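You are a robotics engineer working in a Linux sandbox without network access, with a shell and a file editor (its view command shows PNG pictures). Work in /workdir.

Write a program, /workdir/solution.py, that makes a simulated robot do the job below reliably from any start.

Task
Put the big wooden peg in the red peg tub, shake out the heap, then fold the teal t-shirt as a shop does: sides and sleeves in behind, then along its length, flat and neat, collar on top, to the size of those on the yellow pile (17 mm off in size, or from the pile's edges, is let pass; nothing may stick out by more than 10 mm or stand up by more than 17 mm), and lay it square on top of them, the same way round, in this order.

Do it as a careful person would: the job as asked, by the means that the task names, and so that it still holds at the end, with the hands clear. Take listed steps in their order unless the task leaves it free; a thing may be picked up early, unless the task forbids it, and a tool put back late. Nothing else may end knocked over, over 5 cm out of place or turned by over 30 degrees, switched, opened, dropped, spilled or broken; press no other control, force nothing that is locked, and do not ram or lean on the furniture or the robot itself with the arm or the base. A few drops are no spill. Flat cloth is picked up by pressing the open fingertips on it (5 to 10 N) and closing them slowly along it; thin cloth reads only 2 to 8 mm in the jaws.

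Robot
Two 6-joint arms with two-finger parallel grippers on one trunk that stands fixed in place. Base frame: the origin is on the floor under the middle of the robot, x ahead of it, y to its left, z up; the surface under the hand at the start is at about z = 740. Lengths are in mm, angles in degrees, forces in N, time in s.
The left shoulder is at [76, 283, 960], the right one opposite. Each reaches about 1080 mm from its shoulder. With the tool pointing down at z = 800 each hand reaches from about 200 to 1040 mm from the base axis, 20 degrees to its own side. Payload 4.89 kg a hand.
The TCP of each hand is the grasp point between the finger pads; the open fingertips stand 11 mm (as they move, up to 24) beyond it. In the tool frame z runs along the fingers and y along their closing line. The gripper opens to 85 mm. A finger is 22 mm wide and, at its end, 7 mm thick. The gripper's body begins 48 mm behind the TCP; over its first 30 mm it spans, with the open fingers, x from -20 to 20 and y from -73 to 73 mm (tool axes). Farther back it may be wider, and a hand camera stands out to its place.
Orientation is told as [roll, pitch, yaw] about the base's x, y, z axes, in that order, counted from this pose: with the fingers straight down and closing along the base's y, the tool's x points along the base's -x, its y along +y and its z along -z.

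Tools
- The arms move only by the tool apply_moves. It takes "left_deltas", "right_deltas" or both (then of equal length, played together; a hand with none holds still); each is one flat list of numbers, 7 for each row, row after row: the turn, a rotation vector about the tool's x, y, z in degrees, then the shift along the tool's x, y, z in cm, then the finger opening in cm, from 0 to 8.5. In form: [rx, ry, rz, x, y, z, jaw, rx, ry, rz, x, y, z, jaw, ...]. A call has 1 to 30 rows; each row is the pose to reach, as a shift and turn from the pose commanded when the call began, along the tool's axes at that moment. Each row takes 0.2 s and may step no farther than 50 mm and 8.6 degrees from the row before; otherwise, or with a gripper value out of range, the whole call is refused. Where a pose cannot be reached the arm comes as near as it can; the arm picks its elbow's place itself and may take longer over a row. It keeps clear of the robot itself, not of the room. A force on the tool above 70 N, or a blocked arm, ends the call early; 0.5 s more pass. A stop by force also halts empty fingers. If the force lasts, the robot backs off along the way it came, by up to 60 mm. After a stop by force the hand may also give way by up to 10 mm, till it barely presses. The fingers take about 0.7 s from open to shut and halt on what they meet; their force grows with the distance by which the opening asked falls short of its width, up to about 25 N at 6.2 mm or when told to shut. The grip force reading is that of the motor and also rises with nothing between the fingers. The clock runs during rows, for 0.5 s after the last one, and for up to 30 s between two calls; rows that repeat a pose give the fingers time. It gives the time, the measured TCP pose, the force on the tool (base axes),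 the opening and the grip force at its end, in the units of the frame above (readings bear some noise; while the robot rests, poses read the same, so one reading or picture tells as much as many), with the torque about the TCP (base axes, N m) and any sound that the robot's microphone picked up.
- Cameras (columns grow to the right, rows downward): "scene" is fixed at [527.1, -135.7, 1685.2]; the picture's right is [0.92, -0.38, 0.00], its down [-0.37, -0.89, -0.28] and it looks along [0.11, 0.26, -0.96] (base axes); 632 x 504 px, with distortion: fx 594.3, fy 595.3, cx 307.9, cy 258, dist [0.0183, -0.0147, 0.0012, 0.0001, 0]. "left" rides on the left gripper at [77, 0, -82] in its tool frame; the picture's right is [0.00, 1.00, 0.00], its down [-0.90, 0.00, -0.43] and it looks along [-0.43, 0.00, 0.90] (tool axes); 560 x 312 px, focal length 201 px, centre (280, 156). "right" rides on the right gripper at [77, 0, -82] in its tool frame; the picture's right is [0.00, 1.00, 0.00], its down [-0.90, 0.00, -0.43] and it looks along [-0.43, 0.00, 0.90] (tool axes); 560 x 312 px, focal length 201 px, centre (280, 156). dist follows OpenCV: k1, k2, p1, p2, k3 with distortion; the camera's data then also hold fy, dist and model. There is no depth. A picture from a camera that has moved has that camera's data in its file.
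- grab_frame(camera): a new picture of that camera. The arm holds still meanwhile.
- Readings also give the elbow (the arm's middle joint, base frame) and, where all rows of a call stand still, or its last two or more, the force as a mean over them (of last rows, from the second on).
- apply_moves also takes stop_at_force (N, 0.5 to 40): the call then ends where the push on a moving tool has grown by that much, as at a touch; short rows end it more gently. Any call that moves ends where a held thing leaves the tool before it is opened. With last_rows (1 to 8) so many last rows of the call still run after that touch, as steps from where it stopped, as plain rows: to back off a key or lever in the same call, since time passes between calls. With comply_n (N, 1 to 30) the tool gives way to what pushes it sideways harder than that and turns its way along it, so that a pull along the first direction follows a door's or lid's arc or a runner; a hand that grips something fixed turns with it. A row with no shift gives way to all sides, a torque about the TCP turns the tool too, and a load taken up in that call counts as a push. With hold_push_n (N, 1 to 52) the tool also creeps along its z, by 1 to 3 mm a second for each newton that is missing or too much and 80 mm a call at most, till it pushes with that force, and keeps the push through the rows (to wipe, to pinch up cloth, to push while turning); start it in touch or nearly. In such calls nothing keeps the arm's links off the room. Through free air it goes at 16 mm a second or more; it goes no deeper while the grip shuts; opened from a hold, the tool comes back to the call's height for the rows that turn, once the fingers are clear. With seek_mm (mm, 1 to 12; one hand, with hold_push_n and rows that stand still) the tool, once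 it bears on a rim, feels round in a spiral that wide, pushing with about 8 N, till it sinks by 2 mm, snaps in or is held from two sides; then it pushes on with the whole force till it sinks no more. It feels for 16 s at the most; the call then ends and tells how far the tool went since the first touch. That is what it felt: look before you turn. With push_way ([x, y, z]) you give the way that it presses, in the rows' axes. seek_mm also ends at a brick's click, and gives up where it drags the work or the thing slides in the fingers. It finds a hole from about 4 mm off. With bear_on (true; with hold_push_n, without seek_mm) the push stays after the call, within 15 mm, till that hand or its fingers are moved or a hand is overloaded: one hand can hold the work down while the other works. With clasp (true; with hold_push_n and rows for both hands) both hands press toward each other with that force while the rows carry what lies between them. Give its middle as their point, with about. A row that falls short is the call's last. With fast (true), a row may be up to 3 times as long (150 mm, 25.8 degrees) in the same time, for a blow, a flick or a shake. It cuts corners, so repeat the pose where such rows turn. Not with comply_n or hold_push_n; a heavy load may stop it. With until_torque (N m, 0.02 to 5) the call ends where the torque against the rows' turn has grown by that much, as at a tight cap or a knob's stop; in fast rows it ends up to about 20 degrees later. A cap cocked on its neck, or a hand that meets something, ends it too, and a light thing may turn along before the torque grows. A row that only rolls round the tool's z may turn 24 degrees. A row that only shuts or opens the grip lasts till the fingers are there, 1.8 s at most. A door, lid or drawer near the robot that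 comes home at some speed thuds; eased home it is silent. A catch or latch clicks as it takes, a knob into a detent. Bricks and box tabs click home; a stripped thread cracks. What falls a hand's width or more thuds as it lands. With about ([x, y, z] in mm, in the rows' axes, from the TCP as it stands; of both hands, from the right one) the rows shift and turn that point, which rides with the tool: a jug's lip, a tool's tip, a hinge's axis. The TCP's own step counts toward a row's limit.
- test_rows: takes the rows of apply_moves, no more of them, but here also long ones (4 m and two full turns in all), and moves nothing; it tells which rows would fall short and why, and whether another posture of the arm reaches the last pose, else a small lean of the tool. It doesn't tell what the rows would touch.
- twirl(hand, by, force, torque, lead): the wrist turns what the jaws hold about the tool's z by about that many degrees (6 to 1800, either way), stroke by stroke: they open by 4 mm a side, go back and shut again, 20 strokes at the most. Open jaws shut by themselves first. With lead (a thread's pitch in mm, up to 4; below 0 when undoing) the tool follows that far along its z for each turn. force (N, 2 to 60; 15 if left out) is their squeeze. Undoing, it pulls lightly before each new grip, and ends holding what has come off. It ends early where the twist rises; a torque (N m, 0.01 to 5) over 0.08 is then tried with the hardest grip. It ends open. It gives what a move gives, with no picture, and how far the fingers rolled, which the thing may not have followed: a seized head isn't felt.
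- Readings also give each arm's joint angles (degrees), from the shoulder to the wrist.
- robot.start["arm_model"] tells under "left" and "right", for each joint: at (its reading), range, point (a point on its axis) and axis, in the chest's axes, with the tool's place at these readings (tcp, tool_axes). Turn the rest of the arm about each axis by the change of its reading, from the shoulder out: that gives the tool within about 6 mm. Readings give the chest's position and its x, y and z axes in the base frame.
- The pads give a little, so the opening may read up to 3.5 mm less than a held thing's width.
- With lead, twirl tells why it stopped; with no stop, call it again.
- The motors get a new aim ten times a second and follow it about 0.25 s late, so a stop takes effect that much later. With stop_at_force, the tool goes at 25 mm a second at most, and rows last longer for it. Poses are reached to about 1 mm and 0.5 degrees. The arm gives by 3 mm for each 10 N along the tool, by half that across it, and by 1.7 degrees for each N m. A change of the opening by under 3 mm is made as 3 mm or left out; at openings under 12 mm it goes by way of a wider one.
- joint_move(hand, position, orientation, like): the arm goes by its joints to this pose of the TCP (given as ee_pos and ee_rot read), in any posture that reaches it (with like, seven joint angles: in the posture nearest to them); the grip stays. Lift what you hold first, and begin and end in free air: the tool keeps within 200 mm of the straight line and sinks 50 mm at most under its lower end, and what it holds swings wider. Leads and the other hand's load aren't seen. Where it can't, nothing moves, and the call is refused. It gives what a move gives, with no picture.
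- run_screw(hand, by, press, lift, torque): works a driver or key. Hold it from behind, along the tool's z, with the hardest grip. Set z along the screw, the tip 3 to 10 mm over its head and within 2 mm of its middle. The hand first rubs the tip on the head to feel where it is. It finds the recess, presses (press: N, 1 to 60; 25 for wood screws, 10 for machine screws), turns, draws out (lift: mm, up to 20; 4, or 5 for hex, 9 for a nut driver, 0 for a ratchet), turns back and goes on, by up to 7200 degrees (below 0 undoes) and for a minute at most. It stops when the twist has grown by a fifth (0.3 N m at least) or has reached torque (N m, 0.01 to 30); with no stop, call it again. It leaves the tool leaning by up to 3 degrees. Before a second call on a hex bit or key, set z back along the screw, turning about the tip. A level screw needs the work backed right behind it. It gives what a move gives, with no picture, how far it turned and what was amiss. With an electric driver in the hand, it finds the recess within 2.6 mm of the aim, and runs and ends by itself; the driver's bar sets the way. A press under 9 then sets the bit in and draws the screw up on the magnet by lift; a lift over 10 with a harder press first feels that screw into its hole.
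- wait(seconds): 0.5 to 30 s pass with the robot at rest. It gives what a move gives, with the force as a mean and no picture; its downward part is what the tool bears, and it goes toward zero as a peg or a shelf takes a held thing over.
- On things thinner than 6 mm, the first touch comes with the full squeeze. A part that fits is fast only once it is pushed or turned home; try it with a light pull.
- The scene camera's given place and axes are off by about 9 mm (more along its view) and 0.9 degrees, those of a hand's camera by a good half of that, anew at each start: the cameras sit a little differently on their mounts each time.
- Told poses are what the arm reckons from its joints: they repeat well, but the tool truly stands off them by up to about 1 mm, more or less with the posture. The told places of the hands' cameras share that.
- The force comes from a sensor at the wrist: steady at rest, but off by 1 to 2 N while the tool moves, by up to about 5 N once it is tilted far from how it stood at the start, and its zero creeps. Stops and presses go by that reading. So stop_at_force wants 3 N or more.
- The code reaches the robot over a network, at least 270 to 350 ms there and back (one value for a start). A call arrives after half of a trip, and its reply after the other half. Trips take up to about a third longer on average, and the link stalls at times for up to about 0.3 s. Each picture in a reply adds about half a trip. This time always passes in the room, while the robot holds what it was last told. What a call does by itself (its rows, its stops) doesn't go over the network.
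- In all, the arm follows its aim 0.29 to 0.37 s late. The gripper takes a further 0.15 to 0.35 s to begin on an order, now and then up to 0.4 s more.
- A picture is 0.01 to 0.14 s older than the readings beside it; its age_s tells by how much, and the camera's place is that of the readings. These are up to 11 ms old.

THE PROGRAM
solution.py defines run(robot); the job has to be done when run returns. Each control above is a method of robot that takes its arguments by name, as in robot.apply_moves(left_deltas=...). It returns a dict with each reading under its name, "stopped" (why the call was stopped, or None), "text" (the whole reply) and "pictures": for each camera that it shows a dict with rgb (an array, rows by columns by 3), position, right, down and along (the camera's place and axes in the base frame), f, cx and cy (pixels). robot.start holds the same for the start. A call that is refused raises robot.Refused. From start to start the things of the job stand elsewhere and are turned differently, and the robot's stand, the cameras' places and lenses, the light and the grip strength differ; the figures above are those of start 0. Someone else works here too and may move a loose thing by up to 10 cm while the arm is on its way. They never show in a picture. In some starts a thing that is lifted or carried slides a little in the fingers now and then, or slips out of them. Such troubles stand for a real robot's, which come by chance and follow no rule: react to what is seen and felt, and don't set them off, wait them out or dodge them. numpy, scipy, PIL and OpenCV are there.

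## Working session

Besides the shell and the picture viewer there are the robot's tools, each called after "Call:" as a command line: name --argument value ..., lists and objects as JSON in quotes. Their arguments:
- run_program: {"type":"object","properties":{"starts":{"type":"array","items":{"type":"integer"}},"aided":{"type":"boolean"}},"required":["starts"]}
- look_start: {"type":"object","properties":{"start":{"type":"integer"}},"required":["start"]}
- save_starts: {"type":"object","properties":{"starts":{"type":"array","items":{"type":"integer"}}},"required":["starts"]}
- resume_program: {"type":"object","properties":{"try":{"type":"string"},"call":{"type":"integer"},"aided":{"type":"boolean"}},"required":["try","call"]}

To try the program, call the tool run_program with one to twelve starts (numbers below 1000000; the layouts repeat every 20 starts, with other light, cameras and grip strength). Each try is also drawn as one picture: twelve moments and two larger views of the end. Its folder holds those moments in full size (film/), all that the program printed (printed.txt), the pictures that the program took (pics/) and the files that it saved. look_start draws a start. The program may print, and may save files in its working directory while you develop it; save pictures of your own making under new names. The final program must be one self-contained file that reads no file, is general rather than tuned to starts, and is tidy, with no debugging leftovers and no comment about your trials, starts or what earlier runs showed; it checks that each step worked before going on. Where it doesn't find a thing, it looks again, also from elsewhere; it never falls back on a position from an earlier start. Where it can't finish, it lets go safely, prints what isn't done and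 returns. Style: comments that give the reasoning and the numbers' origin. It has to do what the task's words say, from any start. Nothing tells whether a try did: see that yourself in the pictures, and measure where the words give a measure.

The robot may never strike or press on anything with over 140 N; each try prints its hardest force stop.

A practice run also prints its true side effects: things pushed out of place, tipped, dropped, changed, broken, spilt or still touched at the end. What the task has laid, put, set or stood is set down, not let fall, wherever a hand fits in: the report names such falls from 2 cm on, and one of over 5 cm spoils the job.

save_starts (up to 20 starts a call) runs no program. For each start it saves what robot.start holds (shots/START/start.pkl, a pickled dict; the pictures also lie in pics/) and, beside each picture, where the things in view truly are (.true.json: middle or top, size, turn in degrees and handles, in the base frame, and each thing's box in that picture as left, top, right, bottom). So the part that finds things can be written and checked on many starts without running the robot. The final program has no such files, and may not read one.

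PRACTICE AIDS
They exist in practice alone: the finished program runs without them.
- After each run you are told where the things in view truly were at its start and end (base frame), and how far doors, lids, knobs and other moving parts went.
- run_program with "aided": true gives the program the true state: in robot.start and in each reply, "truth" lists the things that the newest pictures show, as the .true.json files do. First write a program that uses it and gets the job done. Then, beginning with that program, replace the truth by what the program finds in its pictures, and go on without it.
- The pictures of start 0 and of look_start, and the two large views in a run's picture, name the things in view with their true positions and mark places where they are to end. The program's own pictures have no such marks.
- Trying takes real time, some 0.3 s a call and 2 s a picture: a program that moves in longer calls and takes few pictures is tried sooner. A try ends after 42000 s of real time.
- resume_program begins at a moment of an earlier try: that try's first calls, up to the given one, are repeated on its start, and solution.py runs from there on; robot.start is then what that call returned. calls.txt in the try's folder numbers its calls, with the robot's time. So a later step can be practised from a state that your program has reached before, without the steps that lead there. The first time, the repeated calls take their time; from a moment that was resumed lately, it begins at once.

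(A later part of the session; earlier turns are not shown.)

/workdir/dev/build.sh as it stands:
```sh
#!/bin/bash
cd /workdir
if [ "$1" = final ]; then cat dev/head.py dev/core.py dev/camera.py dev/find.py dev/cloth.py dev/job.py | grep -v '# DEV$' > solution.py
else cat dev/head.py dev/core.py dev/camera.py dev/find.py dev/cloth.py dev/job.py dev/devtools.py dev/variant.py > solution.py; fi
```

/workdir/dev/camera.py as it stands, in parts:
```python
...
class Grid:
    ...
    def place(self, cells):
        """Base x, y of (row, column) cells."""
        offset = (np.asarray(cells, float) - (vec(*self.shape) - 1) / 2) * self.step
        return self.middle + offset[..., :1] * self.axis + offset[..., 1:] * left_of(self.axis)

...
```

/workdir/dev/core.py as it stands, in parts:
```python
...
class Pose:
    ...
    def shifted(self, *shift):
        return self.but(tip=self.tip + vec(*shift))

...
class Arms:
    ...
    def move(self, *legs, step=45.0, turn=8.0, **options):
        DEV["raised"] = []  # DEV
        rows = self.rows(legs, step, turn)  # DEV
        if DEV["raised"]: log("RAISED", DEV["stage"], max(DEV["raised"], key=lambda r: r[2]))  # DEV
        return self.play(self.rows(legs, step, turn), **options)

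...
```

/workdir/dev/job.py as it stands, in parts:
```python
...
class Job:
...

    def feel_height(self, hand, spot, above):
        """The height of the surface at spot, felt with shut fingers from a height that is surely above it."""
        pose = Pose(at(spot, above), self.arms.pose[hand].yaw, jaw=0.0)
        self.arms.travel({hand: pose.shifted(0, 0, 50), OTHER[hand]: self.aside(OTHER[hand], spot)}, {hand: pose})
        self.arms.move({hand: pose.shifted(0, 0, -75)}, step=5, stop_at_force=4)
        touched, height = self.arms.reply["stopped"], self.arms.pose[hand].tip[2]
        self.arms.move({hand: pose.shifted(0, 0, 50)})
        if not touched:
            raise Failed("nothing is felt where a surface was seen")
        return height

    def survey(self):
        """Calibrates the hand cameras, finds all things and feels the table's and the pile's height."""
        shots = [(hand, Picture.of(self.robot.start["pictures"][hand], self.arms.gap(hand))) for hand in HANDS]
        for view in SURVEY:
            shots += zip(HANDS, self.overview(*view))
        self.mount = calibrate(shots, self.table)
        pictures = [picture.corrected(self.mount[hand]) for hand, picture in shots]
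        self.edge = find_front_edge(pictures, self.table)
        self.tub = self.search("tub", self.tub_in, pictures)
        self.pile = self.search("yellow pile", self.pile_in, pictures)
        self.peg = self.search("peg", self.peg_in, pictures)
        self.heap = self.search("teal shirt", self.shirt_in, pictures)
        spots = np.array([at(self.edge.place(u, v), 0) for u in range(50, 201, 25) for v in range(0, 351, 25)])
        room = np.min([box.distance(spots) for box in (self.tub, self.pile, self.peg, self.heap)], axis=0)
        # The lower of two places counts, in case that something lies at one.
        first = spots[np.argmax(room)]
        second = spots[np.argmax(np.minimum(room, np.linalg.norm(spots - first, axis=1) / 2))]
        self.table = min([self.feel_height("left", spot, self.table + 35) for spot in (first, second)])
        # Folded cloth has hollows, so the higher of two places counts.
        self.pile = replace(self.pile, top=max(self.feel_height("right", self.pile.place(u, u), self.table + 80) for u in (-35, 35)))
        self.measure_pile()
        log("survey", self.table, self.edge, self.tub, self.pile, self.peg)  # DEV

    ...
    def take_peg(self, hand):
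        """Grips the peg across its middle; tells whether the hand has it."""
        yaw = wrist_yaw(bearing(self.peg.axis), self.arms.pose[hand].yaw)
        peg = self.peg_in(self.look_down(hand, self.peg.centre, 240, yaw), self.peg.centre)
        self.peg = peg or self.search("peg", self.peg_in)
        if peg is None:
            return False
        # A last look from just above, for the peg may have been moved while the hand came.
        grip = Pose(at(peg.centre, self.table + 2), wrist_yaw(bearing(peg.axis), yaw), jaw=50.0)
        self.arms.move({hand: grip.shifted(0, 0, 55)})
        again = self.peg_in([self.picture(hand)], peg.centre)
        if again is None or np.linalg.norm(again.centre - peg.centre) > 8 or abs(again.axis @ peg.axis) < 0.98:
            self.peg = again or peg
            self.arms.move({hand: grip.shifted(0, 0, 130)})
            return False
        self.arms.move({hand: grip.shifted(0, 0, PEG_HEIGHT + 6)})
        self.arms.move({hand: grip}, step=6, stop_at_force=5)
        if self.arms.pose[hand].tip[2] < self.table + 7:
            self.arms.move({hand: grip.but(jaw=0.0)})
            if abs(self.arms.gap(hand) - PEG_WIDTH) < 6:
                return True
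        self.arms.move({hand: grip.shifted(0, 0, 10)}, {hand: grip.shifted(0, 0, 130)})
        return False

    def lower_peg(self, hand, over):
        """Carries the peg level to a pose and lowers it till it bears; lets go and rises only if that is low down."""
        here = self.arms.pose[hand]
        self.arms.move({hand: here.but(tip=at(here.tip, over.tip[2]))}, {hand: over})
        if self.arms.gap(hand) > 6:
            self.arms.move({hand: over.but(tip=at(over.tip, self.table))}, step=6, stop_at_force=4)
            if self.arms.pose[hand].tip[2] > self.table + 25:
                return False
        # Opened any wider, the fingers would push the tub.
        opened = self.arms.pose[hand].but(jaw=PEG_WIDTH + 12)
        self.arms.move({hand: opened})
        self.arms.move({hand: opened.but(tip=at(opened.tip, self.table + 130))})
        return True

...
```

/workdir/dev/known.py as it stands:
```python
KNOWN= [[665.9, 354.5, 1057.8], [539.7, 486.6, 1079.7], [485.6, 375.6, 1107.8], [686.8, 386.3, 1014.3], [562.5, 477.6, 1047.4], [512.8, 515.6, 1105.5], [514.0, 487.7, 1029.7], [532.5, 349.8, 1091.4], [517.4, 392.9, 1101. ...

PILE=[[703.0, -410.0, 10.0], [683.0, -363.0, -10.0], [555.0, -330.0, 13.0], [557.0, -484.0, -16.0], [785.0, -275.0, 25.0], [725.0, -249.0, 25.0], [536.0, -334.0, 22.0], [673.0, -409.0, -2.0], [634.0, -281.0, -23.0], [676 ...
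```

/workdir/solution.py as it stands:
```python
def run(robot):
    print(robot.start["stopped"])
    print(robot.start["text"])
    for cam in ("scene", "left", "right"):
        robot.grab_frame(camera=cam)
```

Call:
resume_program --try "025_start353" --call 17

```text
start 353: the program ran to its end; ended at 31 s after 3 calls; force stops 1, the hardest at 86 N; side effects: none; picture: runs/032_start353/film.png
truly, at the start (base frame, mm): big wooden peg middle [465.0, 67.0, 748.0], turned -97.0 degrees; tub top [576.0, 265.0, 744.0], turned -59.0 degrees; teal t-shirt middle [609.0, -148.0, 772.0], its own corners (two of the hem, then the upper outer ends) [[605.0, -69.0, 741.0], [613.0, -141.0, 741.0], [511.0, -198.0, 741.0], [686.0, -93.0, 741.0]], the middle of its top edge [587.0, -232.0, 745.0], 20% lying open; red peg tub middle [576.0, 265.0, 760.0], turned -59.0 degrees; folded yellow t-shirt middle [610.0, -442.0, 781.0], turned -109.0 degrees; folded yellow t-shirt middle [603.0, -446.0, 760.0], turned -111.0 degrees; airing board middle [607.0, -446.0, 745.0], turned -110.0 degrees
truly, at the end (base frame, mm): big wooden peg middle [465.0, 67.0, 748.0], turned -97.0 degrees; tub top [576.0, 265.0, 744.0], turned -59.0 degrees; teal t-shirt middle [609.0, -148.0, 772.0], its own corners (two of the hem, then the upper outer ends) [[605.0, -69.0, 741.0], [613.0, -141.0, 741.0], [511.0, -198.0, 741.0], [686.0, -93.0, 741.0]], the middle of its top edge [587.0, -232.0, 745.0], 20% lying open; red peg tub middle [576.0, 265.0, 760.0], turned -59.0 degrees; folded yellow t-shirt middle [610.0, -442.0, 781.0], turned -109.0 degrees; folded yellow t-shirt middle [603.0, -446.0, 760.0], turned -111.0 degrees; airing board middle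 [607.0, -446.0, 745.0], turned -110.0 degrees
stopped in row 10 (left hand): the force on the tool passed its limit at 86 N (the readings are from after the stop); the commanded pose is now the measured one
t: 29.1
left_ee_pos: [432.7, 350.3, 763.8]
left_ee_rot: [-0.1, -0.1, -90.0]
left_wrist_force: [-2.2, -1.1, 4.8]
left_wrist_torque: [0.11, -0.08, 0.01]
left_finger_gap: 0.0
left_grip_force: 19.7
left_joint angles: [-10.2, 15.1, 0.0, 143.3, 158.2, 89.9, -100.1]
left_elbow: [169.8, 433.1, 1370.0]
right_ee_pos: [520.3, -150.0, 994.0]
right_ee_rot: [0.0, 0.1, 89.9]
right_wrist_force: [-0.3, 0.2, -0.1]
right_wrist_torque: [-0.02, -0.07, 0.0]
right_finger_gap: 85.1
right_grip_force: 0.1
right_joint angles: [15.9, 7.1, 0.0, 104.7, 111.8, 90.1, -74.0]
right_elbow: [108.8, -399.1, 1381.9]
left joints allow a turn about the tool's z of: [70.0, -270.0]
chest position: [-0.1, -0.1, 959.9]
chest axes: [[1.0, 0.0, 0.0], [0.0, 1.0, 0.0001], [0.0, -0.0001, 1.0]]
stops so far: 1, the hardest at 86 N
stopped in row 10 (left hand): the force on the tool passed its limit at 86 N (the readings are from after the stop); the commanded pose is now the measured one
```

```bash
cd /workdir; python3 - <<'EOF'
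p='dev/job.py'
s=open(p).read()
def rep(a,b):
    global s
    assert s.count(a)==1,a
    s=s.replace(a,b)
rep('''    def feel_height(self, hand, spot, above):
        """The height of the surface at spot, felt with shut fingers from a height that is surely above it."""
''','''    def feel_height(self, hand, spot, above, step):
        """The height of the surface at spot, felt with shut fingers in rows of that step, from a height that is surely above it."""
''')
rep("self.arms.move({hand: pose.shifted(0, 0, -75)}, step=5, stop_at_force=4)","self.arms.move({hand: pose.shifted(0, 0, -75)}, step=step, stop_at_force=4)")
rep('''        self.table = min([self.feel_height("left", spot, self.table + 35) for spot in (first, second)])
''','''        # Shut fingers are stiff, so they meet the hard table at only 8 mm a second.
        self.table = min([self.feel_height("left", spot, self.table + 30, 1.6) for spot in (first, second)])
''')
rep('''        self.pile = replace(self.pile, top=max(self.feel_height("right", self.pile.place(u, u), self.table + 80) for u in (-35, 35)))
''','''        self.pile = replace(self.pile, top=max(self.feel_height("right", self.pile.place(u, u), self.table + 80, 5.0) for u in (-35, 35)))
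''')
open(p,'w').write(s)
EOF
bash dev/build.sh final; diff solution.py dev/final_025.txt; grep -h "table" runs/023_start32*/printed.txt | head -3 | cut -c1-200; grep -h "survey" runs/02[23]_start*/printed.txt | cut -c1-40
```

```text
930,931c930,931
<     def feel_height(self, hand, spot, above, step):
<         """The height of the surface at spot, felt with shut fingers in rows of that step, from a height that is surely above it."""
---
>     def feel_height(self, hand, spot, above):
>         """The height of the surface at spot, felt with shut fingers from a height that is surely above it."""
934c934
<         self.arms.move({hand: pose.shifted(0, 0, -75)}, step=step, stop_at_force=4)
---
>         self.arms.move({hand: pose.shifted(0, 0, -75)}, step=5, stop_at_force=4)
958,959c958
<         # Shut fingers are stiff, so they meet the hard table at only 8 mm a second.
<         self.table = min([self.feel_height("left", spot, self.table + 30, 1.6) for spot in (first, second)])
---
>         self.table = min([self.feel_height("left", spot, self.table + 35) for spot in (first, second)])
961c960
<         self.pile = replace(self.pile, top=max(self.feel_height("right", self.pile.place(u, u), self.table + 80, 5.0) for u in (-35, 35)))
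---
>         self.pile = replace(self.pile, top=max(self.feel_height("right", self.pile.place(u, u), self.table + 80) for u in (-35, 35)))
```

View /workdir/runs/025_start356/film.png

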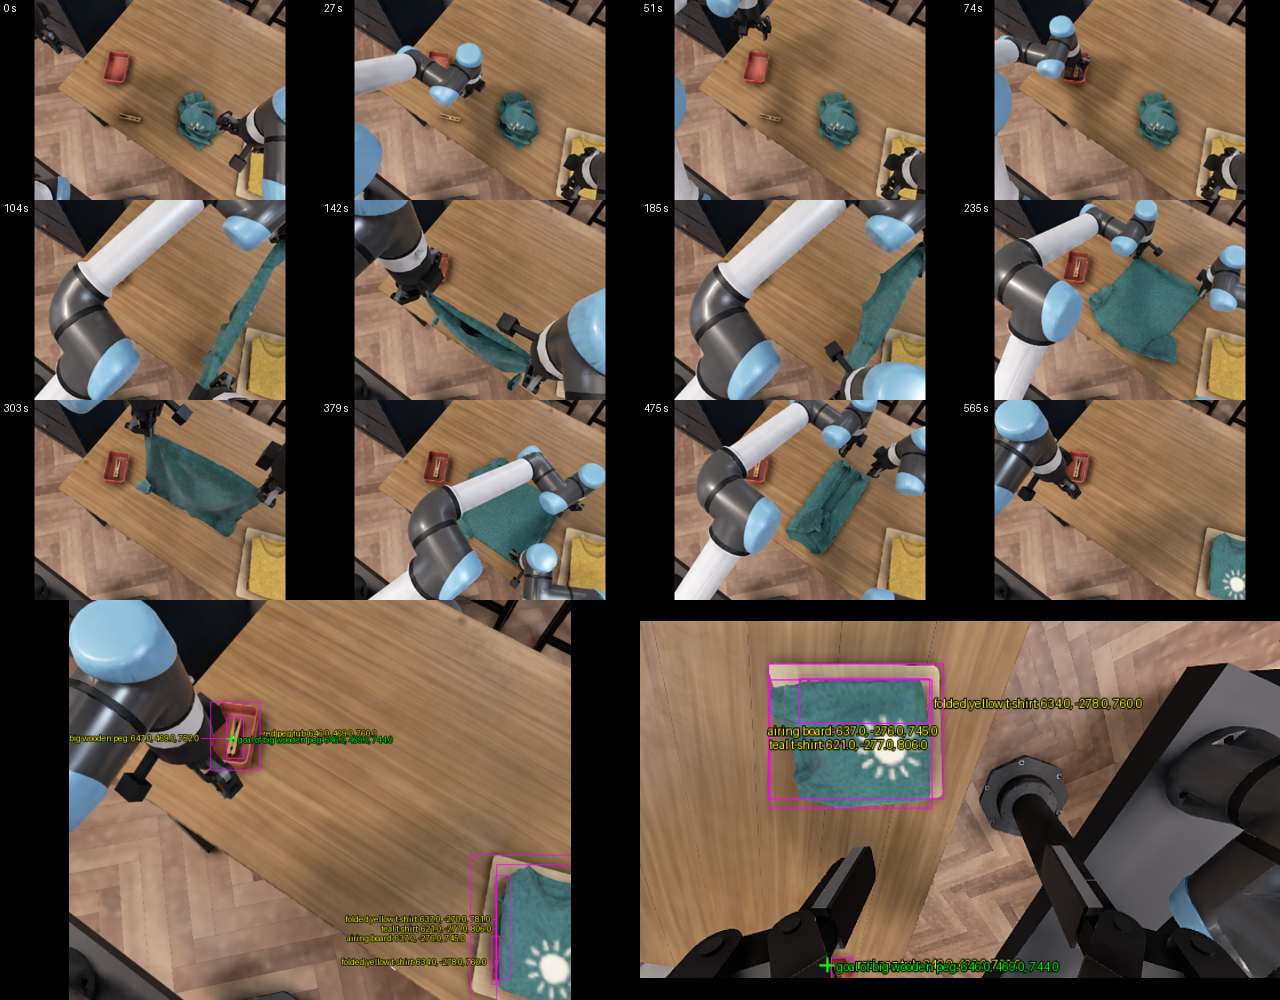

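```bash
cd /workdir; cp solution.py dev/final_033.txt; python3 - <<'EOF'
s=open('dev/final_033.txt').read()
s=s[:s.index('def run(robot):')]+'''def run(robot):
    job = Job(robot)
    job.arms.pose["left"] = job.arms.pose["left"].but(jaw=0.0)
    for spot in (vec(432.7, 350.3), vec(450, 150)):
        for step, above in ((1.6, 770), (1.6, 770.7), (1.6, 786), (5.0, 775)):
            t = job.arms.reply["t"]
            h = job.feel_height("left", spot, above, step)
            print(spot, step, above, round(h, 2), round(job.arms.reply["t"] - t, 1), job.arms.reply["text"].split("\\n")[-1])
'''
open('solution.py','w').write(s)
EOF
```

```text
(no output)
```

Call:
resume_program --try "025_start353" --call 16

```text
start 353: the program ran to its end; ended at 93 s after 24 calls; force stops 0; side effects: none; picture: runs/033_start353/film.png
truly, at the start (base frame, mm): big wooden peg middle [465.0, 67.0, 748.0], turned -97.0 degrees; tub top [576.0, 265.0, 744.0], turned -59.0 degrees; teal t-shirt middle [609.0, -148.0, 772.0], its own corners (two of the hem, then the upper outer ends) [[605.0, -69.0, 741.0], [613.0, -141.0, 741.0], [511.0, -198.0, 741.0], [686.0, -93.0, 741.0]], the middle of its top edge [587.0, -232.0, 745.0], 20% lying open; red peg tub middle [576.0, 265.0, 760.0], turned -59.0 degrees; folded yellow t-shirt middle [610.0, -442.0, 781.0], turned -109.0 degrees; folded yellow t-shirt middle [603.0, -446.0, 760.0], turned -111.0 degrees; airing board middle [607.0, -446.0, 745.0], turned -110.0 degrees
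truly, at the end (base frame, mm): big wooden peg middle [465.0, 67.0, 748.0], turned -97.0 degrees; teal t-shirt middle [609.0, -148.0, 772.0], its own corners (two of the hem, then the upper outer ends) [[605.0, -69.0, 741.0], [613.0, -141.0, 741.0], [511.0, -198.0, 741.0], [686.0, -93.0, 741.0]], the middle of its top edge [587.0, -232.0, 745.0], 20% lying open; red peg tub middle [576.0, 265.0, 760.0], turned -59.0 degrees; folded yellow t-shirt middle [610.0, -442.0, 781.0], turned -109.0 degrees; folded yellow t-shirt middle [603.0, -446.0, 760.0], turned -111.0 degrees; airing board middle [607.0, -446.0, 745.0], turned -110.0 degrees
[432.7 350.3] 1.6 770 739.9 8.4 chest axes: [[1.0, 0.0, 0.0001], [0.0, 1.0, 0.0], [-0.0001, 0.0, 1.0]]
[432.7 350.3] 1.6 770.7 739.9 8.3 chest axes: [[1.0, 0.0001, 0.0001], [-0.0001, 1.0, 0.0], [-0.0001, 0.0, 1.0]]
[432.7 350.3] 1.6 786 739.7 10.4 chest axes: [[1.0, 0.0, 0.0001], [0.0, 1.0, 0.0], [-0.0001, 0.0, 1.0]]
[432.7 350.3] 5.0 775 739.8 5.8 chest axes: [[1.0, 0.0001, 0.0001], [-0.0001, 1.0, 0.0], [-0.0001, 0.0, 1.0]]
[450. 150.] 1.6 770 739.7 8.9 chest axes: [[1.0, 0.0, 0.0001], [0.0, 1.0, 0.0], [-0.0001, 0.0, 1.0]]
[450. 150.] 1.6 770.7 739.8 8.2 chest axes: [[1.0, 0.0, 0.0001], [0.0, 1.0, 0.0], [-0.0001, 0.0, 1.0]]
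[450. 150.] 1.6 786 739.9 10.5 chest axes: [[1.0, 0.0, 0.0001], [0.0, 1.0, 0.0], [-0.0001, 0.0, 1.0]]
[450. 150.] 5.0 775 739.8 5.8 chest axes: [[1.0, 0.0, 0.0001], [0.0, 1.0, 0.0], [-0.0001, 0.0, 1.0]]
```

```bash
cd /workdir; python3 - <<'EOF'
p='dev/job.py'
s=open(p).read()
def rep(a,b):
    global s
    assert s.count(a)==1,a
    s=s.replace(a,b)
rep("self.arms.move({hand: grip}, step=6, stop_at_force=5)","self.arms.move({hand: grip}, step=3, stop_at_force=5)")
rep("self.table))}, step=6, stop_at_force=4)","self.table))}, step=3, stop_at_force=4)")
open(p,'w').write(s)
EOF
bash dev/build.sh final; cp solution.py dev/final_034.txt; diff solution.py dev/final_025.txt | grep -c '^<'; grep -c DEV solution.py; tail -12 solution.py; timeout 500 python3 dev/dry.py 4 13 2>&1 | cut -c1-200 | head -20
```

```text
8
0

def run(robot):
    job = Job(robot)
    undone = ["put the peg in the tub", "shake the shirt out, fold it and lay it on the pile"]
    try:
        job.survey()
        for step in (job.peg_to_tub, job.fold_and_stack):
            step()
            undone.pop(0)
    except (Failed, robot.Refused) as trouble:
        print(f"Not done: {'; '.join(undone)} ({trouble}).")
    job.withdraw()
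The shirt lies on the pile, 223 by 180 mm: 10 mm off in size, 7 mm off the pile's edges, 0 mm sticking out, 10 mm standing up.
L13 done t 312 calls 112 cpu 17 clr 56 [] [] 0
The shirt lies on the pile, 223 by 180 mm: 10 mm off in size, 7 mm off the pile's edges, 0 mm sticking out, 10 mm standing up.
L4 done t 313 calls 113 cpu 21 clr 52 [] [] 0
```

Call:
run_program --starts '[364,365,366,367,368,369,370,371,372,373,374,375]'

```text
start 364: the program ran to its end; ended at 314 s after 126 calls; force stops 0; side effects: none; picture: runs/034_start364/film.png
truly, at the start (base frame, mm): big wooden peg middle [591.0, 243.0, 748.0], turned -85.0 degrees; tub top [667.0, 390.0, 744.0], turned -107.0 degrees; teal t-shirt middle [741.0, 8.0, 772.0], its own corners (two of the hem, then the upper outer ends) [[745.0, -71.0, 741.0], [737.0, 1.0, 741.0], [839.0, 57.0, 741.0], [664.0, -47.0, 741.0]], the middle of its top edge [763.0, 92.0, 745.0], 20% lying open; red peg tub middle [667.0, 390.0, 760.0], turned -107.0 degrees; folded yellow t-shirt middle [785.0, -275.0, 781.0], turned -65.0 degrees; folded yellow t-shirt middle [783.0, -282.0, 760.0], turned -68.0 degrees; airing board middle [786.0, -280.0, 745.0], turned -66.0 degrees
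truly, at the end (base frame, mm): big wooden peg middle [671.0, 390.0, 752.0], turned -17.0 degrees; teal t-shirt middle [772.0, -283.0, 805.0], its own corners (two of the hem, then the upper outer ends) [[825.0, -223.0, 796.0], [849.0, -287.0, 798.0], [778.0, -240.0, 811.0], [818.0, -318.0, 800.0]], the middle of its top edge [889.0, -244.0, 793.0], 28% lying open; red peg tub middle [667.0, 390.0, 760.0], turned -107.0 degrees; folded yellow t-shirt middle [786.0, -275.0, 781.0], turned -65.0 degrees; folded yellow t-shirt middle [783.0, -282.0, 760.0], turned -68.0 degrees
The shirt lies on the pile, 233 by 185 mm: 6 mm off in size, 5 mm off the pile's edges, 3 mm sticking out, 8 mm standing up.

start 365: the program ran to its end; ended at 621 s after 243 calls; force stops 0; side effects: none; picture: runs/034_start365/film.png
truly, at the start (base frame, mm): big wooden peg middle [634.0, 290.0, 748.0], turned -114.0 degrees; tub top [712.0, 475.0, 744.0], turned -101.0 degrees; teal t-shirt middle [759.0, 52.0, 772.0], its own corners (two of the hem, then the upper outer ends) [[755.0, 131.0, 741.0], [763.0, 59.0, 741.0], [661.0, 2.0, 741.0], [836.0, 107.0, 741.0]], the middle of its top edge [737.0, -32.0, 745.0], 20% lying open; folded yellow t-shirt middle [725.0, -249.0, 781.0], turned -65.0 degrees; folded yellow t-shirt middle [722.0, -256.0, 760.0], turned -67.0 degrees; airing board middle [726.0, -254.0, 745.0], turned -66.0 degrees; red peg tub middle [712.0, 475.0, 760.0], turned -101.0 degrees
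truly, at the end (base frame, mm): big wooden peg middle [713.0, 474.0, 752.0], turned 169.0 degrees; tub top [712.0, 475.0, 744.0], turned -101.0 degrees; teal t-shirt middle [720.0, -251.0, 805.0], its own corners (two of the hem, then the upper outer ends) [[780.0, -214.0, 800.0], [826.0, -268.0, 800.0], [804.0, -270.0, 807.0], [771.0, -190.0, 803.0]], the middle of its top edge [821.0, -215.0, 793.0], 27% lying open; folded yellow t-shirt middle [725.0, -248.0, 781.0], turned -65.0 degrees; folded yellow t-shirt middle [723.0, -256.0, 760.0], turned -67.0 degrees; airing board middle [726.0, -254.0, 745.0], turned -66.0 degrees; red peg tub middle [712.0, 475.0, 760.0], turned -101.0 degrees
Starting over with the shirt, as the folded shirt is not neat enough: 13 mm off in size, 17 mm off the pile's edges, 2 mm sticking out, 8 mm standing up.
The shirt lies on the pile, 224 by 184 mm: 7 mm off in size, 6 mm off the pile's edges, 5 mm sticking out, 8 mm standing up.

start 366: the program ran to its end; ended at 319 s after 126 calls; force stops 0; side effects: none; picture: runs/034_start366/film.png
truly, at the start (base frame, mm): big wooden peg middle [445.0, 244.0, 748.0], turned -87.0 degrees; tub top [519.0, 401.0, 744.0], turned -91.0 degrees; teal t-shirt middle [559.0, 2.0, 772.0], its own corners (two of the hem, then the upper outer ends) [[555.0, 81.0, 741.0], [563.0, 9.0, 741.0], [461.0, -48.0, 741.0], [636.0, 57.0, 741.0]], the middle of its top edge [537.0, -82.0, 745.0], 20% lying open; red peg tub middle [519.0, 401.0, 760.0], turned -91.0 degrees; folded yellow t-shirt middle [536.0, -334.0, 781.0], turned -68.0 degrees; folded yellow t-shirt middle [533.0, -342.0, 760.0], turned -71.0 degrees; airing board middle [536.0, -339.0, 745.0],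 turned -69.0 degrees
truly, at the end (base frame, mm): big wooden peg middle [518.0, 399.0, 752.0], turned -2.0 degrees; tub top [519.0, 401.0, 744.0], turned -91.0 degrees; teal t-shirt middle [518.0, -333.0, 806.0], its own corners (two of the hem, then the upper outer ends) [[585.0, -294.0, 805.0], [605.0, -331.0, 805.0], [525.0, -290.0, 808.0], [571.0, -374.0, 801.0]], the middle of its top edge [606.0, -305.0, 794.0], 27% lying open; folded yellow t-shirt middle [536.0, -334.0, 781.0], turned -68.0 degrees; folded yellow t-shirt middle [533.0, -342.0, 760.0], turned -71.0 degrees; red peg tub middle [519.0, 401.0, 760.0], turned -91.0 degrees; airing board middle [536.0, -339.0, 745.0], turned -69.0 degrees
The shirt lies on the pile, 226 by 186 mm: 6 mm off in size, 9 mm off the pile's edges, 1 mm sticking out, 10 mm standing up.

start 367: the program ran to its end; ended at 340 s after 133 calls; force stops 0; side effects: none; picture: runs/034_start367/film.png
truly, at the start (base frame, mm): big wooden peg middle [577.0, 138.0, 748.0], turned -91.0 degrees; tub top [721.0, 334.0, 744.0], turned -87.0 degrees; teal t-shirt middle [691.0, -92.0, 772.0], its own corners (two of the hem, then the upper outer ends) [[695.0, -171.0, 741.0], [686.0, -99.0, 741.0], [789.0, -43.0, 741.0], [614.0, -147.0, 741.0]], the middle of its top edge [713.0, -8.0, 745.0], 20% lying open; red peg tub middle [721.0, 334.0, 760.0], turned -87.0 degrees; folded yellow t-shirt middle [673.0, -409.0, 781.0], turned -92.0 degrees; folded yellow t-shirt middle [668.0, -414.0, 760.0], turned -94.0 degrees
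truly, at the end (base frame, mm): big wooden peg middle [720.0, 333.0, 752.0], turned -176.0 degrees; tub top [721.0, 334.0, 744.0], turned -87.0 degrees; teal t-shirt middle [659.0, -414.0, 806.0], its own corners (two of the hem, then the upper outer ends) [[738.0, -377.0, 804.0], [740.0, -481.0, 793.0], [679.0, -369.0, 809.0], [696.0, -435.0, 804.0]], the middle of its top edge [775.0, -431.0, 793.0], 29% lying open; folded yellow t-shirt middle [674.0, -409.0, 781.0], turned -92.0 degrees; folded yellow t-shirt middle [668.0, -414.0, 760.0], turned -94.0 degrees; airing board middle [672.0, -414.0, 745.0], turned -93.0 degrees; red peg tub middle [721.0, 334.0, 760.0], turned -87.0 degrees
The shirt lies on the pile, 230 by 198 mm: 10 mm off in size, 12 mm off the pile's edges, 3 mm sticking out, 10 mm standing up.

start 368: the program ran to its end; ended at 926 s after 334 calls; force stops 0; side effects: none; picture: runs/034_start368/film.png
truly, at the start (base frame, mm): big wooden peg middle [463.0, 213.0, 748.0], turned -98.0 degrees; tub top [538.0, 402.0, 744.0], turned -77.0 degrees; teal t-shirt middle [591.0, 8.0, 772.0], its own corners (two of the hem, then the upper outer ends) [[595.0, -71.0, 741.0], [587.0, 1.0, 741.0], [689.0, 57.0, 741.0], [514.0, -47.0, 741.0]], the middle of its top edge [613.0, 92.0, 745.0], 20% lying open; red peg tub middle [538.0, 402.0, 760.0], turned -77.0 degrees; folded yellow t-shirt middle [634.0, -281.0, 781.0], turned -113.0 degrees; folded yellow t-shirt middle [627.0, -284.0, 760.0], turned -116.0 degrees; airing board middle [631.0, -285.0, 745.0], turned -115.0 degrees
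truly, at the end (base frame, mm): big wooden peg middle [538.0, 402.0, 752.0], turned -167.0 degrees; tub top [538.0, 402.0, 744.0], turned -77.0 degrees; teal t-shirt middle [620.0, -280.0, 804.0], its own corners (two of the hem, then the upper outer ends) [[703.0, -280.0, 800.0], [679.0, -328.0, 802.0], [670.0, -334.0, 804.0], [695.0, -288.0, 804.0]], the middle of its top edge [725.0, -323.0, 793.0], 28% lying open; folded yellow t-shirt middle [635.0, -281.0, 781.0], turned -114.0 degrees; red peg tub middle [538.0, 402.0, 760.0], turned -77.0 degrees; folded yellow t-shirt middle [627.0, -284.0, 760.0], turned -116.0 degrees; airing board middle [631.0, -285.0, 745.0], turned -115.0 degrees
Starting over with the shirt, as the cloth slipped out of a hand.
Starting over with the shirt, as the folded shirt is not neat enough: 9 mm off in size, 22 mm off the pile's edges, 9 mm sticking out, 6 mm standing up.
The shirt lies on the pile, 234 by 191 mm: 1 mm off in size, 5 mm off the pile's edges, 3 mm sticking out, 10 mm standing up.

start 369: the program ran to its end; ended at 321 s after 126 calls; force stops 0; side effects: none; picture: runs/034_start369/film.png
truly, at the start (base frame, mm): big wooden peg middle [511.0, 241.0, 748.0], turned -89.0 degrees; tub top [671.0, 413.0, 744.0], turned -77.0 degrees; teal t-shirt middle [641.0, 8.0, 772.0], its own corners (two of the hem, then the upper outer ends) [[645.0, -71.0, 741.0], [637.0, 1.0, 741.0], [739.0, 57.0, 741.0], [564.0, -47.0, 741.0]], the middle of its top edge [663.0, 92.0, 745.0], 20% lying open; red peg tub middle [671.0, 413.0, 760.0], turned -77.0 degrees; folded yellow t-shirt middle [676.0, -263.0, 781.0], turned -92.0 degrees; folded yellow t-shirt middle [670.0, -269.0, 760.0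], turned -95.0 degrees; airing board middle [675.0, -268.0, 745.0], turned -93.0 degrees
truly, at the end (base frame, mm): big wooden peg middle [669.0, 413.0, 752.0], turned -166.0 degrees; tub top [671.0, 413.0, 744.0], turned -77.0 degrees; teal t-shirt middle [665.0, -257.0, 806.0], its own corners (two of the hem, then the upper outer ends) [[737.0, -218.0, 795.0], [738.0, -280.0, 795.0], [684.0, -241.0, 801.0], [699.0, -303.0, 811.0]], the middle of its top edge [787.0, -267.0, 793.0], 28% lying open; folded yellow t-shirt middle [677.0, -263.0, 781.0], turned -92.0 degrees; folded yellow t-shirt middle [671.0, -269.0, 760.0], turned -95.0 degrees; red peg tub middle [671.0, 413.0, 760.0], turned -77.0 degrees; airing board middle [675.0, -268.0, 745.0], turned -93.0 degrees
The shirt lies on the pile, 228 by 190 mm: 3 mm off in size, 9 mm off the pile's edges, 2 mm sticking out, 10 mm standing up.

start 370: the program ran to its end; ended at 1076 s after 396 calls; force stops 0; side effects: none; picture: runs/034_start370/film.png
truly, at the start (base frame, mm): big wooden peg middle [537.0, 317.0, 748.0], turned 47.0 degrees; tub top [606.0, 442.0, 744.0], turned -103.0 degrees; teal t-shirt middle [659.0, 52.0, 772.0], its own corners (two of the hem, then the upper outer ends) [[655.0, 131.0, 741.0], [663.0, 59.0, 741.0], [561.0, 2.0, 741.0], [736.0, 107.0, 741.0]], the middle of its top edge [637.0, -32.0, 745.0], 20% lying open; folded yellow t-shirt middle [638.0, -216.0, 781.0], turned -88.0 degrees; red peg tub middle [606.0, 442.0, 760.0], turned -103.0 degrees; folded yellow t-shirt middle [633.0, -222.0, 760.0], turned -91.0 degrees; airing board middle [637.0, -221.0, 745.0], turned -89.0 degrees
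truly, at the end (base frame, mm): big wooden peg middle [607.0, 441.0, 752.0], turned -13.0 degrees; tub top [606.0, 442.0, 744.0], turned -103.0 degrees; teal t-shirt middle [704.0, 108.0, 744.0], its own corners (two of the hem, then the upper outer ends) [[925.0, 272.0, 742.0], [936.0, -43.0, 752.0], [582.0, -106.0, 756.0], [564.0, 307.0, 745.0]], the middle of its top edge [512.0, 112.0, 742.0], 94% lying open; folded yellow t-shirt middle [639.0, -216.0, 781.0], turned -88.0 degrees; red peg tub middle [606.0, 442.0, 760.0], turned -103.0 degrees; folded yellow t-shirt middle [633.0, -222.0, 760.0], turned -91.0 degrees; airing board middle [637.0, -221.0, 745.0], turned -89.0 degrees
Starting over with the shirt, as the folded shirt is not neat enough: 11 mm off in size, 7 mm off the pile's edges, 2 mm sticking out, 18 mm standing up.
Starting over with the shirt, as the folded shirt is not neat enough: 6 mm off in size, 10 mm off the pile's edges, 4 mm sticking out, 16 mm standing up.
Not done: shake the shirt out, fold it and lay it on the pile (the shirt does not come to lie flat).

start 371: the program ran to its end; ended at 343 s after 133 calls; force stops 0; side effects: none; picture: runs/034_start371/film.png
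truly, at the start (base frame, mm): big wooden peg middle [390.0, 191.0, 748.0], turned 130.0 degrees; tub top [500.0, 391.0, 744.0], turned -84.0 degrees; teal t-shirt middle [541.0, 8.0, 772.0], its own corners (two of the hem, then the upper outer ends) [[545.0, -71.0, 741.0], [537.0, 1.0, 741.0], [639.0, 57.0, 741.0], [464.0, -47.0, 741.0]], the middle of its top edge [563.0, 92.0, 745.0], 20% lying open; red peg tub middle [500.0, 391.0, 760.0], turned -84.0 degrees; folded yellow t-shirt middle [581.0, -279.0, 781.0], turned -87.0 degrees; folded yellow t-shirt middle [576.0, -285.0, 760.0], turned -90.0 degrees; airing board middle [580.0, -284.0, 745.0], turned -88.0 degrees
truly, at the end (base frame, mm): big wooden peg middle [499.0, 390.0, 752.0], turned -174.0 degrees; tub top [500.0, 391.0, 744.0], turned -84.0 degrees; teal t-shirt middle [564.0, -280.0, 806.0], its own corners (two of the hem, then the upper outer ends) [[641.0, -233.0, 797.0], [633.0, -334.0, 794.0], [588.0, -242.0, 807.0], [588.0, -298.0, 802.0]], the middle of its top edge [689.0, -280.0, 793.0], 29% lying open; folded yellow t-shirt middle [582.0, -279.0, 781.0], turned -87.0 degrees; red peg tub middle [500.0, 391.0, 760.0], turned -84.0 degrees; folded yellow t-shirt middle [576.0, -285.0, 760.0], turned -90.0 degrees; airing board middle [580.0, -284.0, 745.0], turned -88.0 degrees
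The shirt lies on the pile, 234 by 196 mm: 3 mm off in size, 5 mm off the pile's edges, 3 mm sticking out, 10 mm standing up.

start 372: the program ran to its end; ended at 315 s after 126 calls; force stops 0; side effects: none; picture: runs/034_start372/film.png
truly, at the start (base frame, mm): big wooden peg middle [492.0, 115.0, 748.0], turned -82.0 degrees; tub top [571.0, 312.0, 744.0], turned -91.0 degrees; teal t-shirt middle [591.0, -92.0, 772.0], its own corners (two of the hem, then the upper outer ends) [[595.0, -171.0, 741.0], [586.0, -99.0, 741.0], [689.0, -43.0, 741.0], [514.0, -147.0, 741.0]], the middle of its top edge [613.0, -8.0, 745.0], 20% lying open; folded yellow t-shirt middle [575.0, -373.0, 781.0], turned -78.0 degrees; folded yellow t-shirt middle [571.0, -380.0, 760.0], turned -81.0 degrees; red peg tub middle [571.0, 312.0, 760.0], turned -91.0 degrees; airing board middle [575.0, -378.0, 745.0], turned -79.0 degrees
truly, at the end (base frame, mm): big wooden peg middle [571.0, 312.0, 752.0], turned -2.0 degrees; tub top [571.0, 312.0, 744.0], turned -91.0 degrees; teal t-shirt middle [561.0, -370.0, 805.0], its own corners (two of the hem, then the upper outer ends) [[617.0, -326.0, 795.0], [652.0, -395.0, 796.0], [585.0, -319.0, 811.0], [609.0, -423.0, 808.0]], the middle of its top edge [682.0, -357.0, 793.0], 28% lying open; folded yellow t-shirt middle [576.0, -373.0, 781.0], turned -78.0 degrees; folded yellow t-shirt middle [571.0, -380.0, 760.0], turned -81.0 degrees; red peg tub middle [571.0, 312.0, 760.0], turned -91.0 degrees; airing board middle [575.0, -378.0, 745.0], turned -79.0 degrees
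The shirt lies on the pile, 237 by 185 mm: 6 mm off in size, 5 mm off the pile's edges, 2 mm sticking out, 12 mm standing up.

start 373: the program ran to its end; ended at 376 s after 152 calls; force stops 0; side effects: none; picture: runs/034_start373/film.png
truly, at the start (base frame, mm): big wooden peg middle [465.0, 67.0, 748.0], turned -97.0 degrees; tub top [576.0, 265.0, 744.0], turned -59.0 degrees; teal t-shirt middle [609.0, -148.0, 772.0], its own corners (two of the hem, then the upper outer ends) [[605.0, -69.0, 741.0], [613.0, -141.0, 741.0], [511.0, -198.0, 741.0], [686.0, -93.0, 741.0]], the middle of its top edge [587.0, -232.0, 745.0], 20% lying open; folded yellow t-shirt middle [610.0, -442.0, 781.0], turned -109.0 degrees; red peg tub middle [576.0, 265.0, 760.0], turned -59.0 degrees; folded yellow t-shirt middle [603.0, -446.0, 760.0], turned -111.0 degrees; airing board middle [607.0, -446.0, 745.0], turned -110.0 degrees
truly, at the end (base frame, mm): big wooden peg middle [573.0, 264.0, 752.0], turned -149.0 degrees; tub top [576.0, 265.0, 744.0], turned -59.0 degrees; teal t-shirt middle [603.0, -438.0, 804.0], its own corners (two of the hem, then the upper outer ends) [[688.0, -433.0, 796.0], [658.0, -496.0, 799.0], [635.0, -450.0, 813.0], [626.0, -499.0, 804.0]], the middle of its top edge [718.0, -471.0, 793.0], 30% lying open; folded yellow t-shirt middle [612.0, -443.0, 781.0], turned -109.0 degrees; red peg tub middle [576.0, 265.0, 760.0], turned -59.0 degrees; folded yellow t-shirt middle [605.0, -447.0, 760.0], turned -111.0 degrees; airing board middle [608.0, -446.0, 745.0], turned -110.0 degrees
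The shirt lies on the pile, 237 by 195 mm: 3 mm off in size, 6 mm off the pile's edges, 2 mm sticking out, 10 mm standing up.

start 374: the program ran to its end; ended at 378 s after 152 calls; force stops 0; side effects: none; picture: runs/034_start374/film.png
truly, at the start (base frame, mm): big wooden peg middle [518.0, 192.0, 748.0], turned -127.0 degrees; tub top [624.0, 407.0, 744.0], turned -81.0 degrees; teal t-shirt middle [659.0, 2.0, 772.0], its own corners (two of the hem, then the upper outer ends) [[655.0, 81.0, 741.0], [663.0, 9.0, 741.0], [561.0, -47.0, 741.0], [736.0, 57.0, 741.0]], the middle of its top edge [637.0, -82.0, 745.0], 20% lying open; red peg tub middle [624.0, 407.0, 760.0], turned -81.0 degrees; folded yellow t-shirt middle [630.0, -255.0, 781.0], turned -98.0 degrees; folded yellow t-shirt middle [624.0, -260.0, 760.0], turned -101.0 degrees; airing board middle [629.0, -260.0, 745.0], turned -99.0 degrees
truly, at the end (base frame, mm): big wooden peg middle [624.0, 406.0, 752.0], turned -171.0 degrees; tub top [624.0, 407.0, 744.0], turned -81.0 degrees; teal t-shirt middle [625.0, -259.0, 805.0], its own corners (two of the hem, then the upper outer ends) [[701.0, -228.0, 799.0], [689.0, -318.0, 796.0], [657.0, -264.0, 809.0], [662.0, -289.0, 804.0]], the middle of its top edge [740.0, -276.0, 793.0], 29% lying open; folded yellow t-shirt middle [633.0, -256.0, 781.0], turned -98.0 degrees; folded yellow t-shirt middle [626.0, -261.0, 760.0], turned -101.0 degrees; red peg tub middle [624.0, 407.0, 760.0], turned -81.0 degrees; airing board middle [629.0, -260.0, 745.0], turned -99.0 degrees
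The shirt lies on the pile, 232 by 191 mm: 2 mm off in size, 7 mm off the pile's edges, 2 mm sticking out, 10 mm standing up.

start 375: the program ran to its end; ended at 336 s after 133 calls; force stops 0; side effects: none; picture: runs/034_start375/film.png
truly, at the start (base frame, mm): big wooden peg middle [567.0, 110.0, 748.0], turned -97.0 degrees; tub top [682.0, 318.0, 744.0], turned -119.0 degrees; teal t-shirt middle [691.0, -92.0, 772.0], its own corners (two of the hem, then the upper outer ends) [[695.0, -171.0, 741.0], [686.0, -99.0, 741.0], [789.0, -43.0, 741.0], [614.0, -147.0, 741.0]], the middle of its top edge [713.0, -8.0, 745.0], 20% lying open; folded yellow t-shirt middle [722.0, -347.0, 781.0], turned -75.0 degrees; folded yellow t-shirt middle [718.0, -354.0, 760.0], turned -78.0 degrees; airing board middle [722.0, -352.0, 745.0], turned -76.0 degrees; red peg tub middle [682.0, 318.0, 760.0], turned -119.0 degrees
truly, at the end (base frame, mm): big wooden peg middle [685.0, 317.0, 752.0], turned -29.0 degrees; tub top [682.0, 318.0, 744.0], turned -119.0 degrees; teal t-shirt middle [709.0, -351.0, 807.0], its own corners (two of the hem, then the upper outer ends) [[781.0, -294.0, 794.0], [779.0, -366.0, 798.0], [743.0, -341.0, 819.0], [755.0, -356.0, 810.0]], the middle of its top edge [827.0, -318.0, 793.0], 30% lying open; red peg tub middle [682.0, 318.0, 760.0], turned -119.0 degrees; folded yellow t-shirt middle [722.0, -347.0, 781.0], turned -75.0 degrees; folded yellow t-shirt middle [718.0, -354.0, 760.0], turned -78.0 degrees; airing board middle [722.0, -352.0, 745.0], turned -76.0 degrees
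The shirt lies on the pile, 239 by 196 mm: 7 mm off in size, 5 mm off the pile's edges, 2 mm sticking out, 14 mm standing up.
```

```bash
cd /workdir; cmp solution.py dev/final_034.txt && echo same; cat dev/fin.py; OMP_NUM_THREADS=1 timeout 550 python3 dev/fin.py 034 365 368 370 367 375 2>&1 | cut -c1-220 | tail -20
```

```text
same
# fin.py PRE [all]: offline look at the packets of tidy runs (from pics/)
import sys; sys.path.insert(0,'/workdir/dev')
exec(open('/workdir/dev/off.py').read())
log=lambda *a:None
pre=sys.argv[1]; every=len(sys.argv)>2; only=sys.argv[2].split(',') if every else None
def one(run):
    fs=sorted(f for f in glob.glob(run+'/pics/*.png') if 'scene' not in f)
    hand=lambda f:f.split('_')[-1][:-4]; pic=lambda f:Picture.of(lib0.load(f),85.)
    m=calibrate([(hand(f),pic(f)) for f in fs[:10]],740.)
    C=lambda f:pic(f).corrected(m[hand(f)]); z=lambda f:json.load(open(f[:-3]+'json'))['position'][2]
    al=[f for f in fs[12:] if hand(f)=='right' and abs(z(f)-1111)<6 and json.load(open(f[:-3]+'json'))['along'][2]<-0.95]
    groups=[al[i:i+4] for i in range(0,len(al)-3,4)]; out=[]
    for k,g4 in list(enumerate(groups))[0 if every else -1:]:
        pics=[C(f) for f in g4]; pos=np.array([p.position[:2] for p in pics]); ax=unit(pos[1]-pos[0]+pos[2]-pos[3]); c=pos.mean(0)
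        g=Grid(c,(144,124),800,1.5,ax); h,q=relief(pics,g,np.arange(789,862,2.))
        rgb=np.zeros(g.shape+(3,)); hh=np.where(q>0.45,h,805); P3=np.dstack([g.places,blur(ndimage.median_filter(hh,9),3)])
        d=np.array([np.linalg.norm(P3[...,:2]-p.position[:2],axis=2) for p in pics]).argmin(0)
        for j,p in enumerate(pics):
            px=p.pixels(P3).astype(np.float32); v=cv2.remap(p.rgb,px[...,0],px[...,1],cv2.INTER_LINEAR); rgb[d==j]=v[d==j]
        cl=Cloth(pics,Grid(c,(200,180),805,1.0,ax),Box(vec(800,0),vec(1,0),1000,2000)); pile=Box(c,ax); own=cl.boxed(cl.centred(pile,-90,60)); pl=pile.local(cl.points)
        teal=largest_patch(is_teal(rgb.astype(np.float32))); ins=(ndimage.distance_transform_edt(ndimage.binary_fill_holes(teal))*1.5>14)&(q>0.5)
        a=hcol(h-791,0,60); a[(~teal|(q<0.4))[::-1,::-1]]//=4
        txt='%s.%d %dx%d top %d/%d'%(run[-3:],k,own.length,own.width,np.percentile(h[ins],99.5)-791,np.median(h[ins])-791)
        im=np.vstack([bgr(rgb,1.0),a[::2,::2].repeat(2,1)[:,:a.shape[1]]]); im=cv2.resize(im,None,fx=1.5,fy=1.5); cv2.putText(im,txt,(3,14),0,0.5,(0,255,255),1)
        out.append((txt+' far/left %s near/right %s turn %.1f meanW %d'%(pl.max(0).round(),pl.min(0).round(),wrap(bearing(own.axis)-bearing(ax)),cl.centred(pile,-90,60).width),im))
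    return out
if __name__=='__main__':
    from multiprocessing import Pool
    runs=[r for r in sorted(glob.glob(f'/workdir/runs/{pre}_start*')) if not only or only==['all'] or r[-3:] in only]
    with Pool(2) as p: R=sum(p.map(one,runs),[])
    for t,_ in R: print(t)
    tiles=[im for _,im in R]; n=6
    cv2.imwrite('/workdir/v/a.png',np.vstack([np.hstack(tiles[i:i+n]+[tiles[0]*0]*(n-len(tiles[i:i+n]) if len(tiles)>n else 0)) for i in range(0,len(tiles),n)]))
365.0 213x177 top 36/32 far/left [110.  79.] near/right [-102.  -98.] turn 1.0 meanW 175
365.1 217x180 top 36/30 far/left [115.  81.] near/right [-101.  -99.] turn 0.8 meanW 176
365.2 218x180 top 36/30 far/left [116.  83.] near/right [-100.  -98.] turn 1.7 meanW 176
365.3 218x180 top 36/32 far/left [116.  82.] near/right [-100.  -99.] turn 1.0 meanW 176
365.4 223x183 top 34/28 far/left [113.  86.] near/right [-111. -100.] turn -1.5 meanW 176
```

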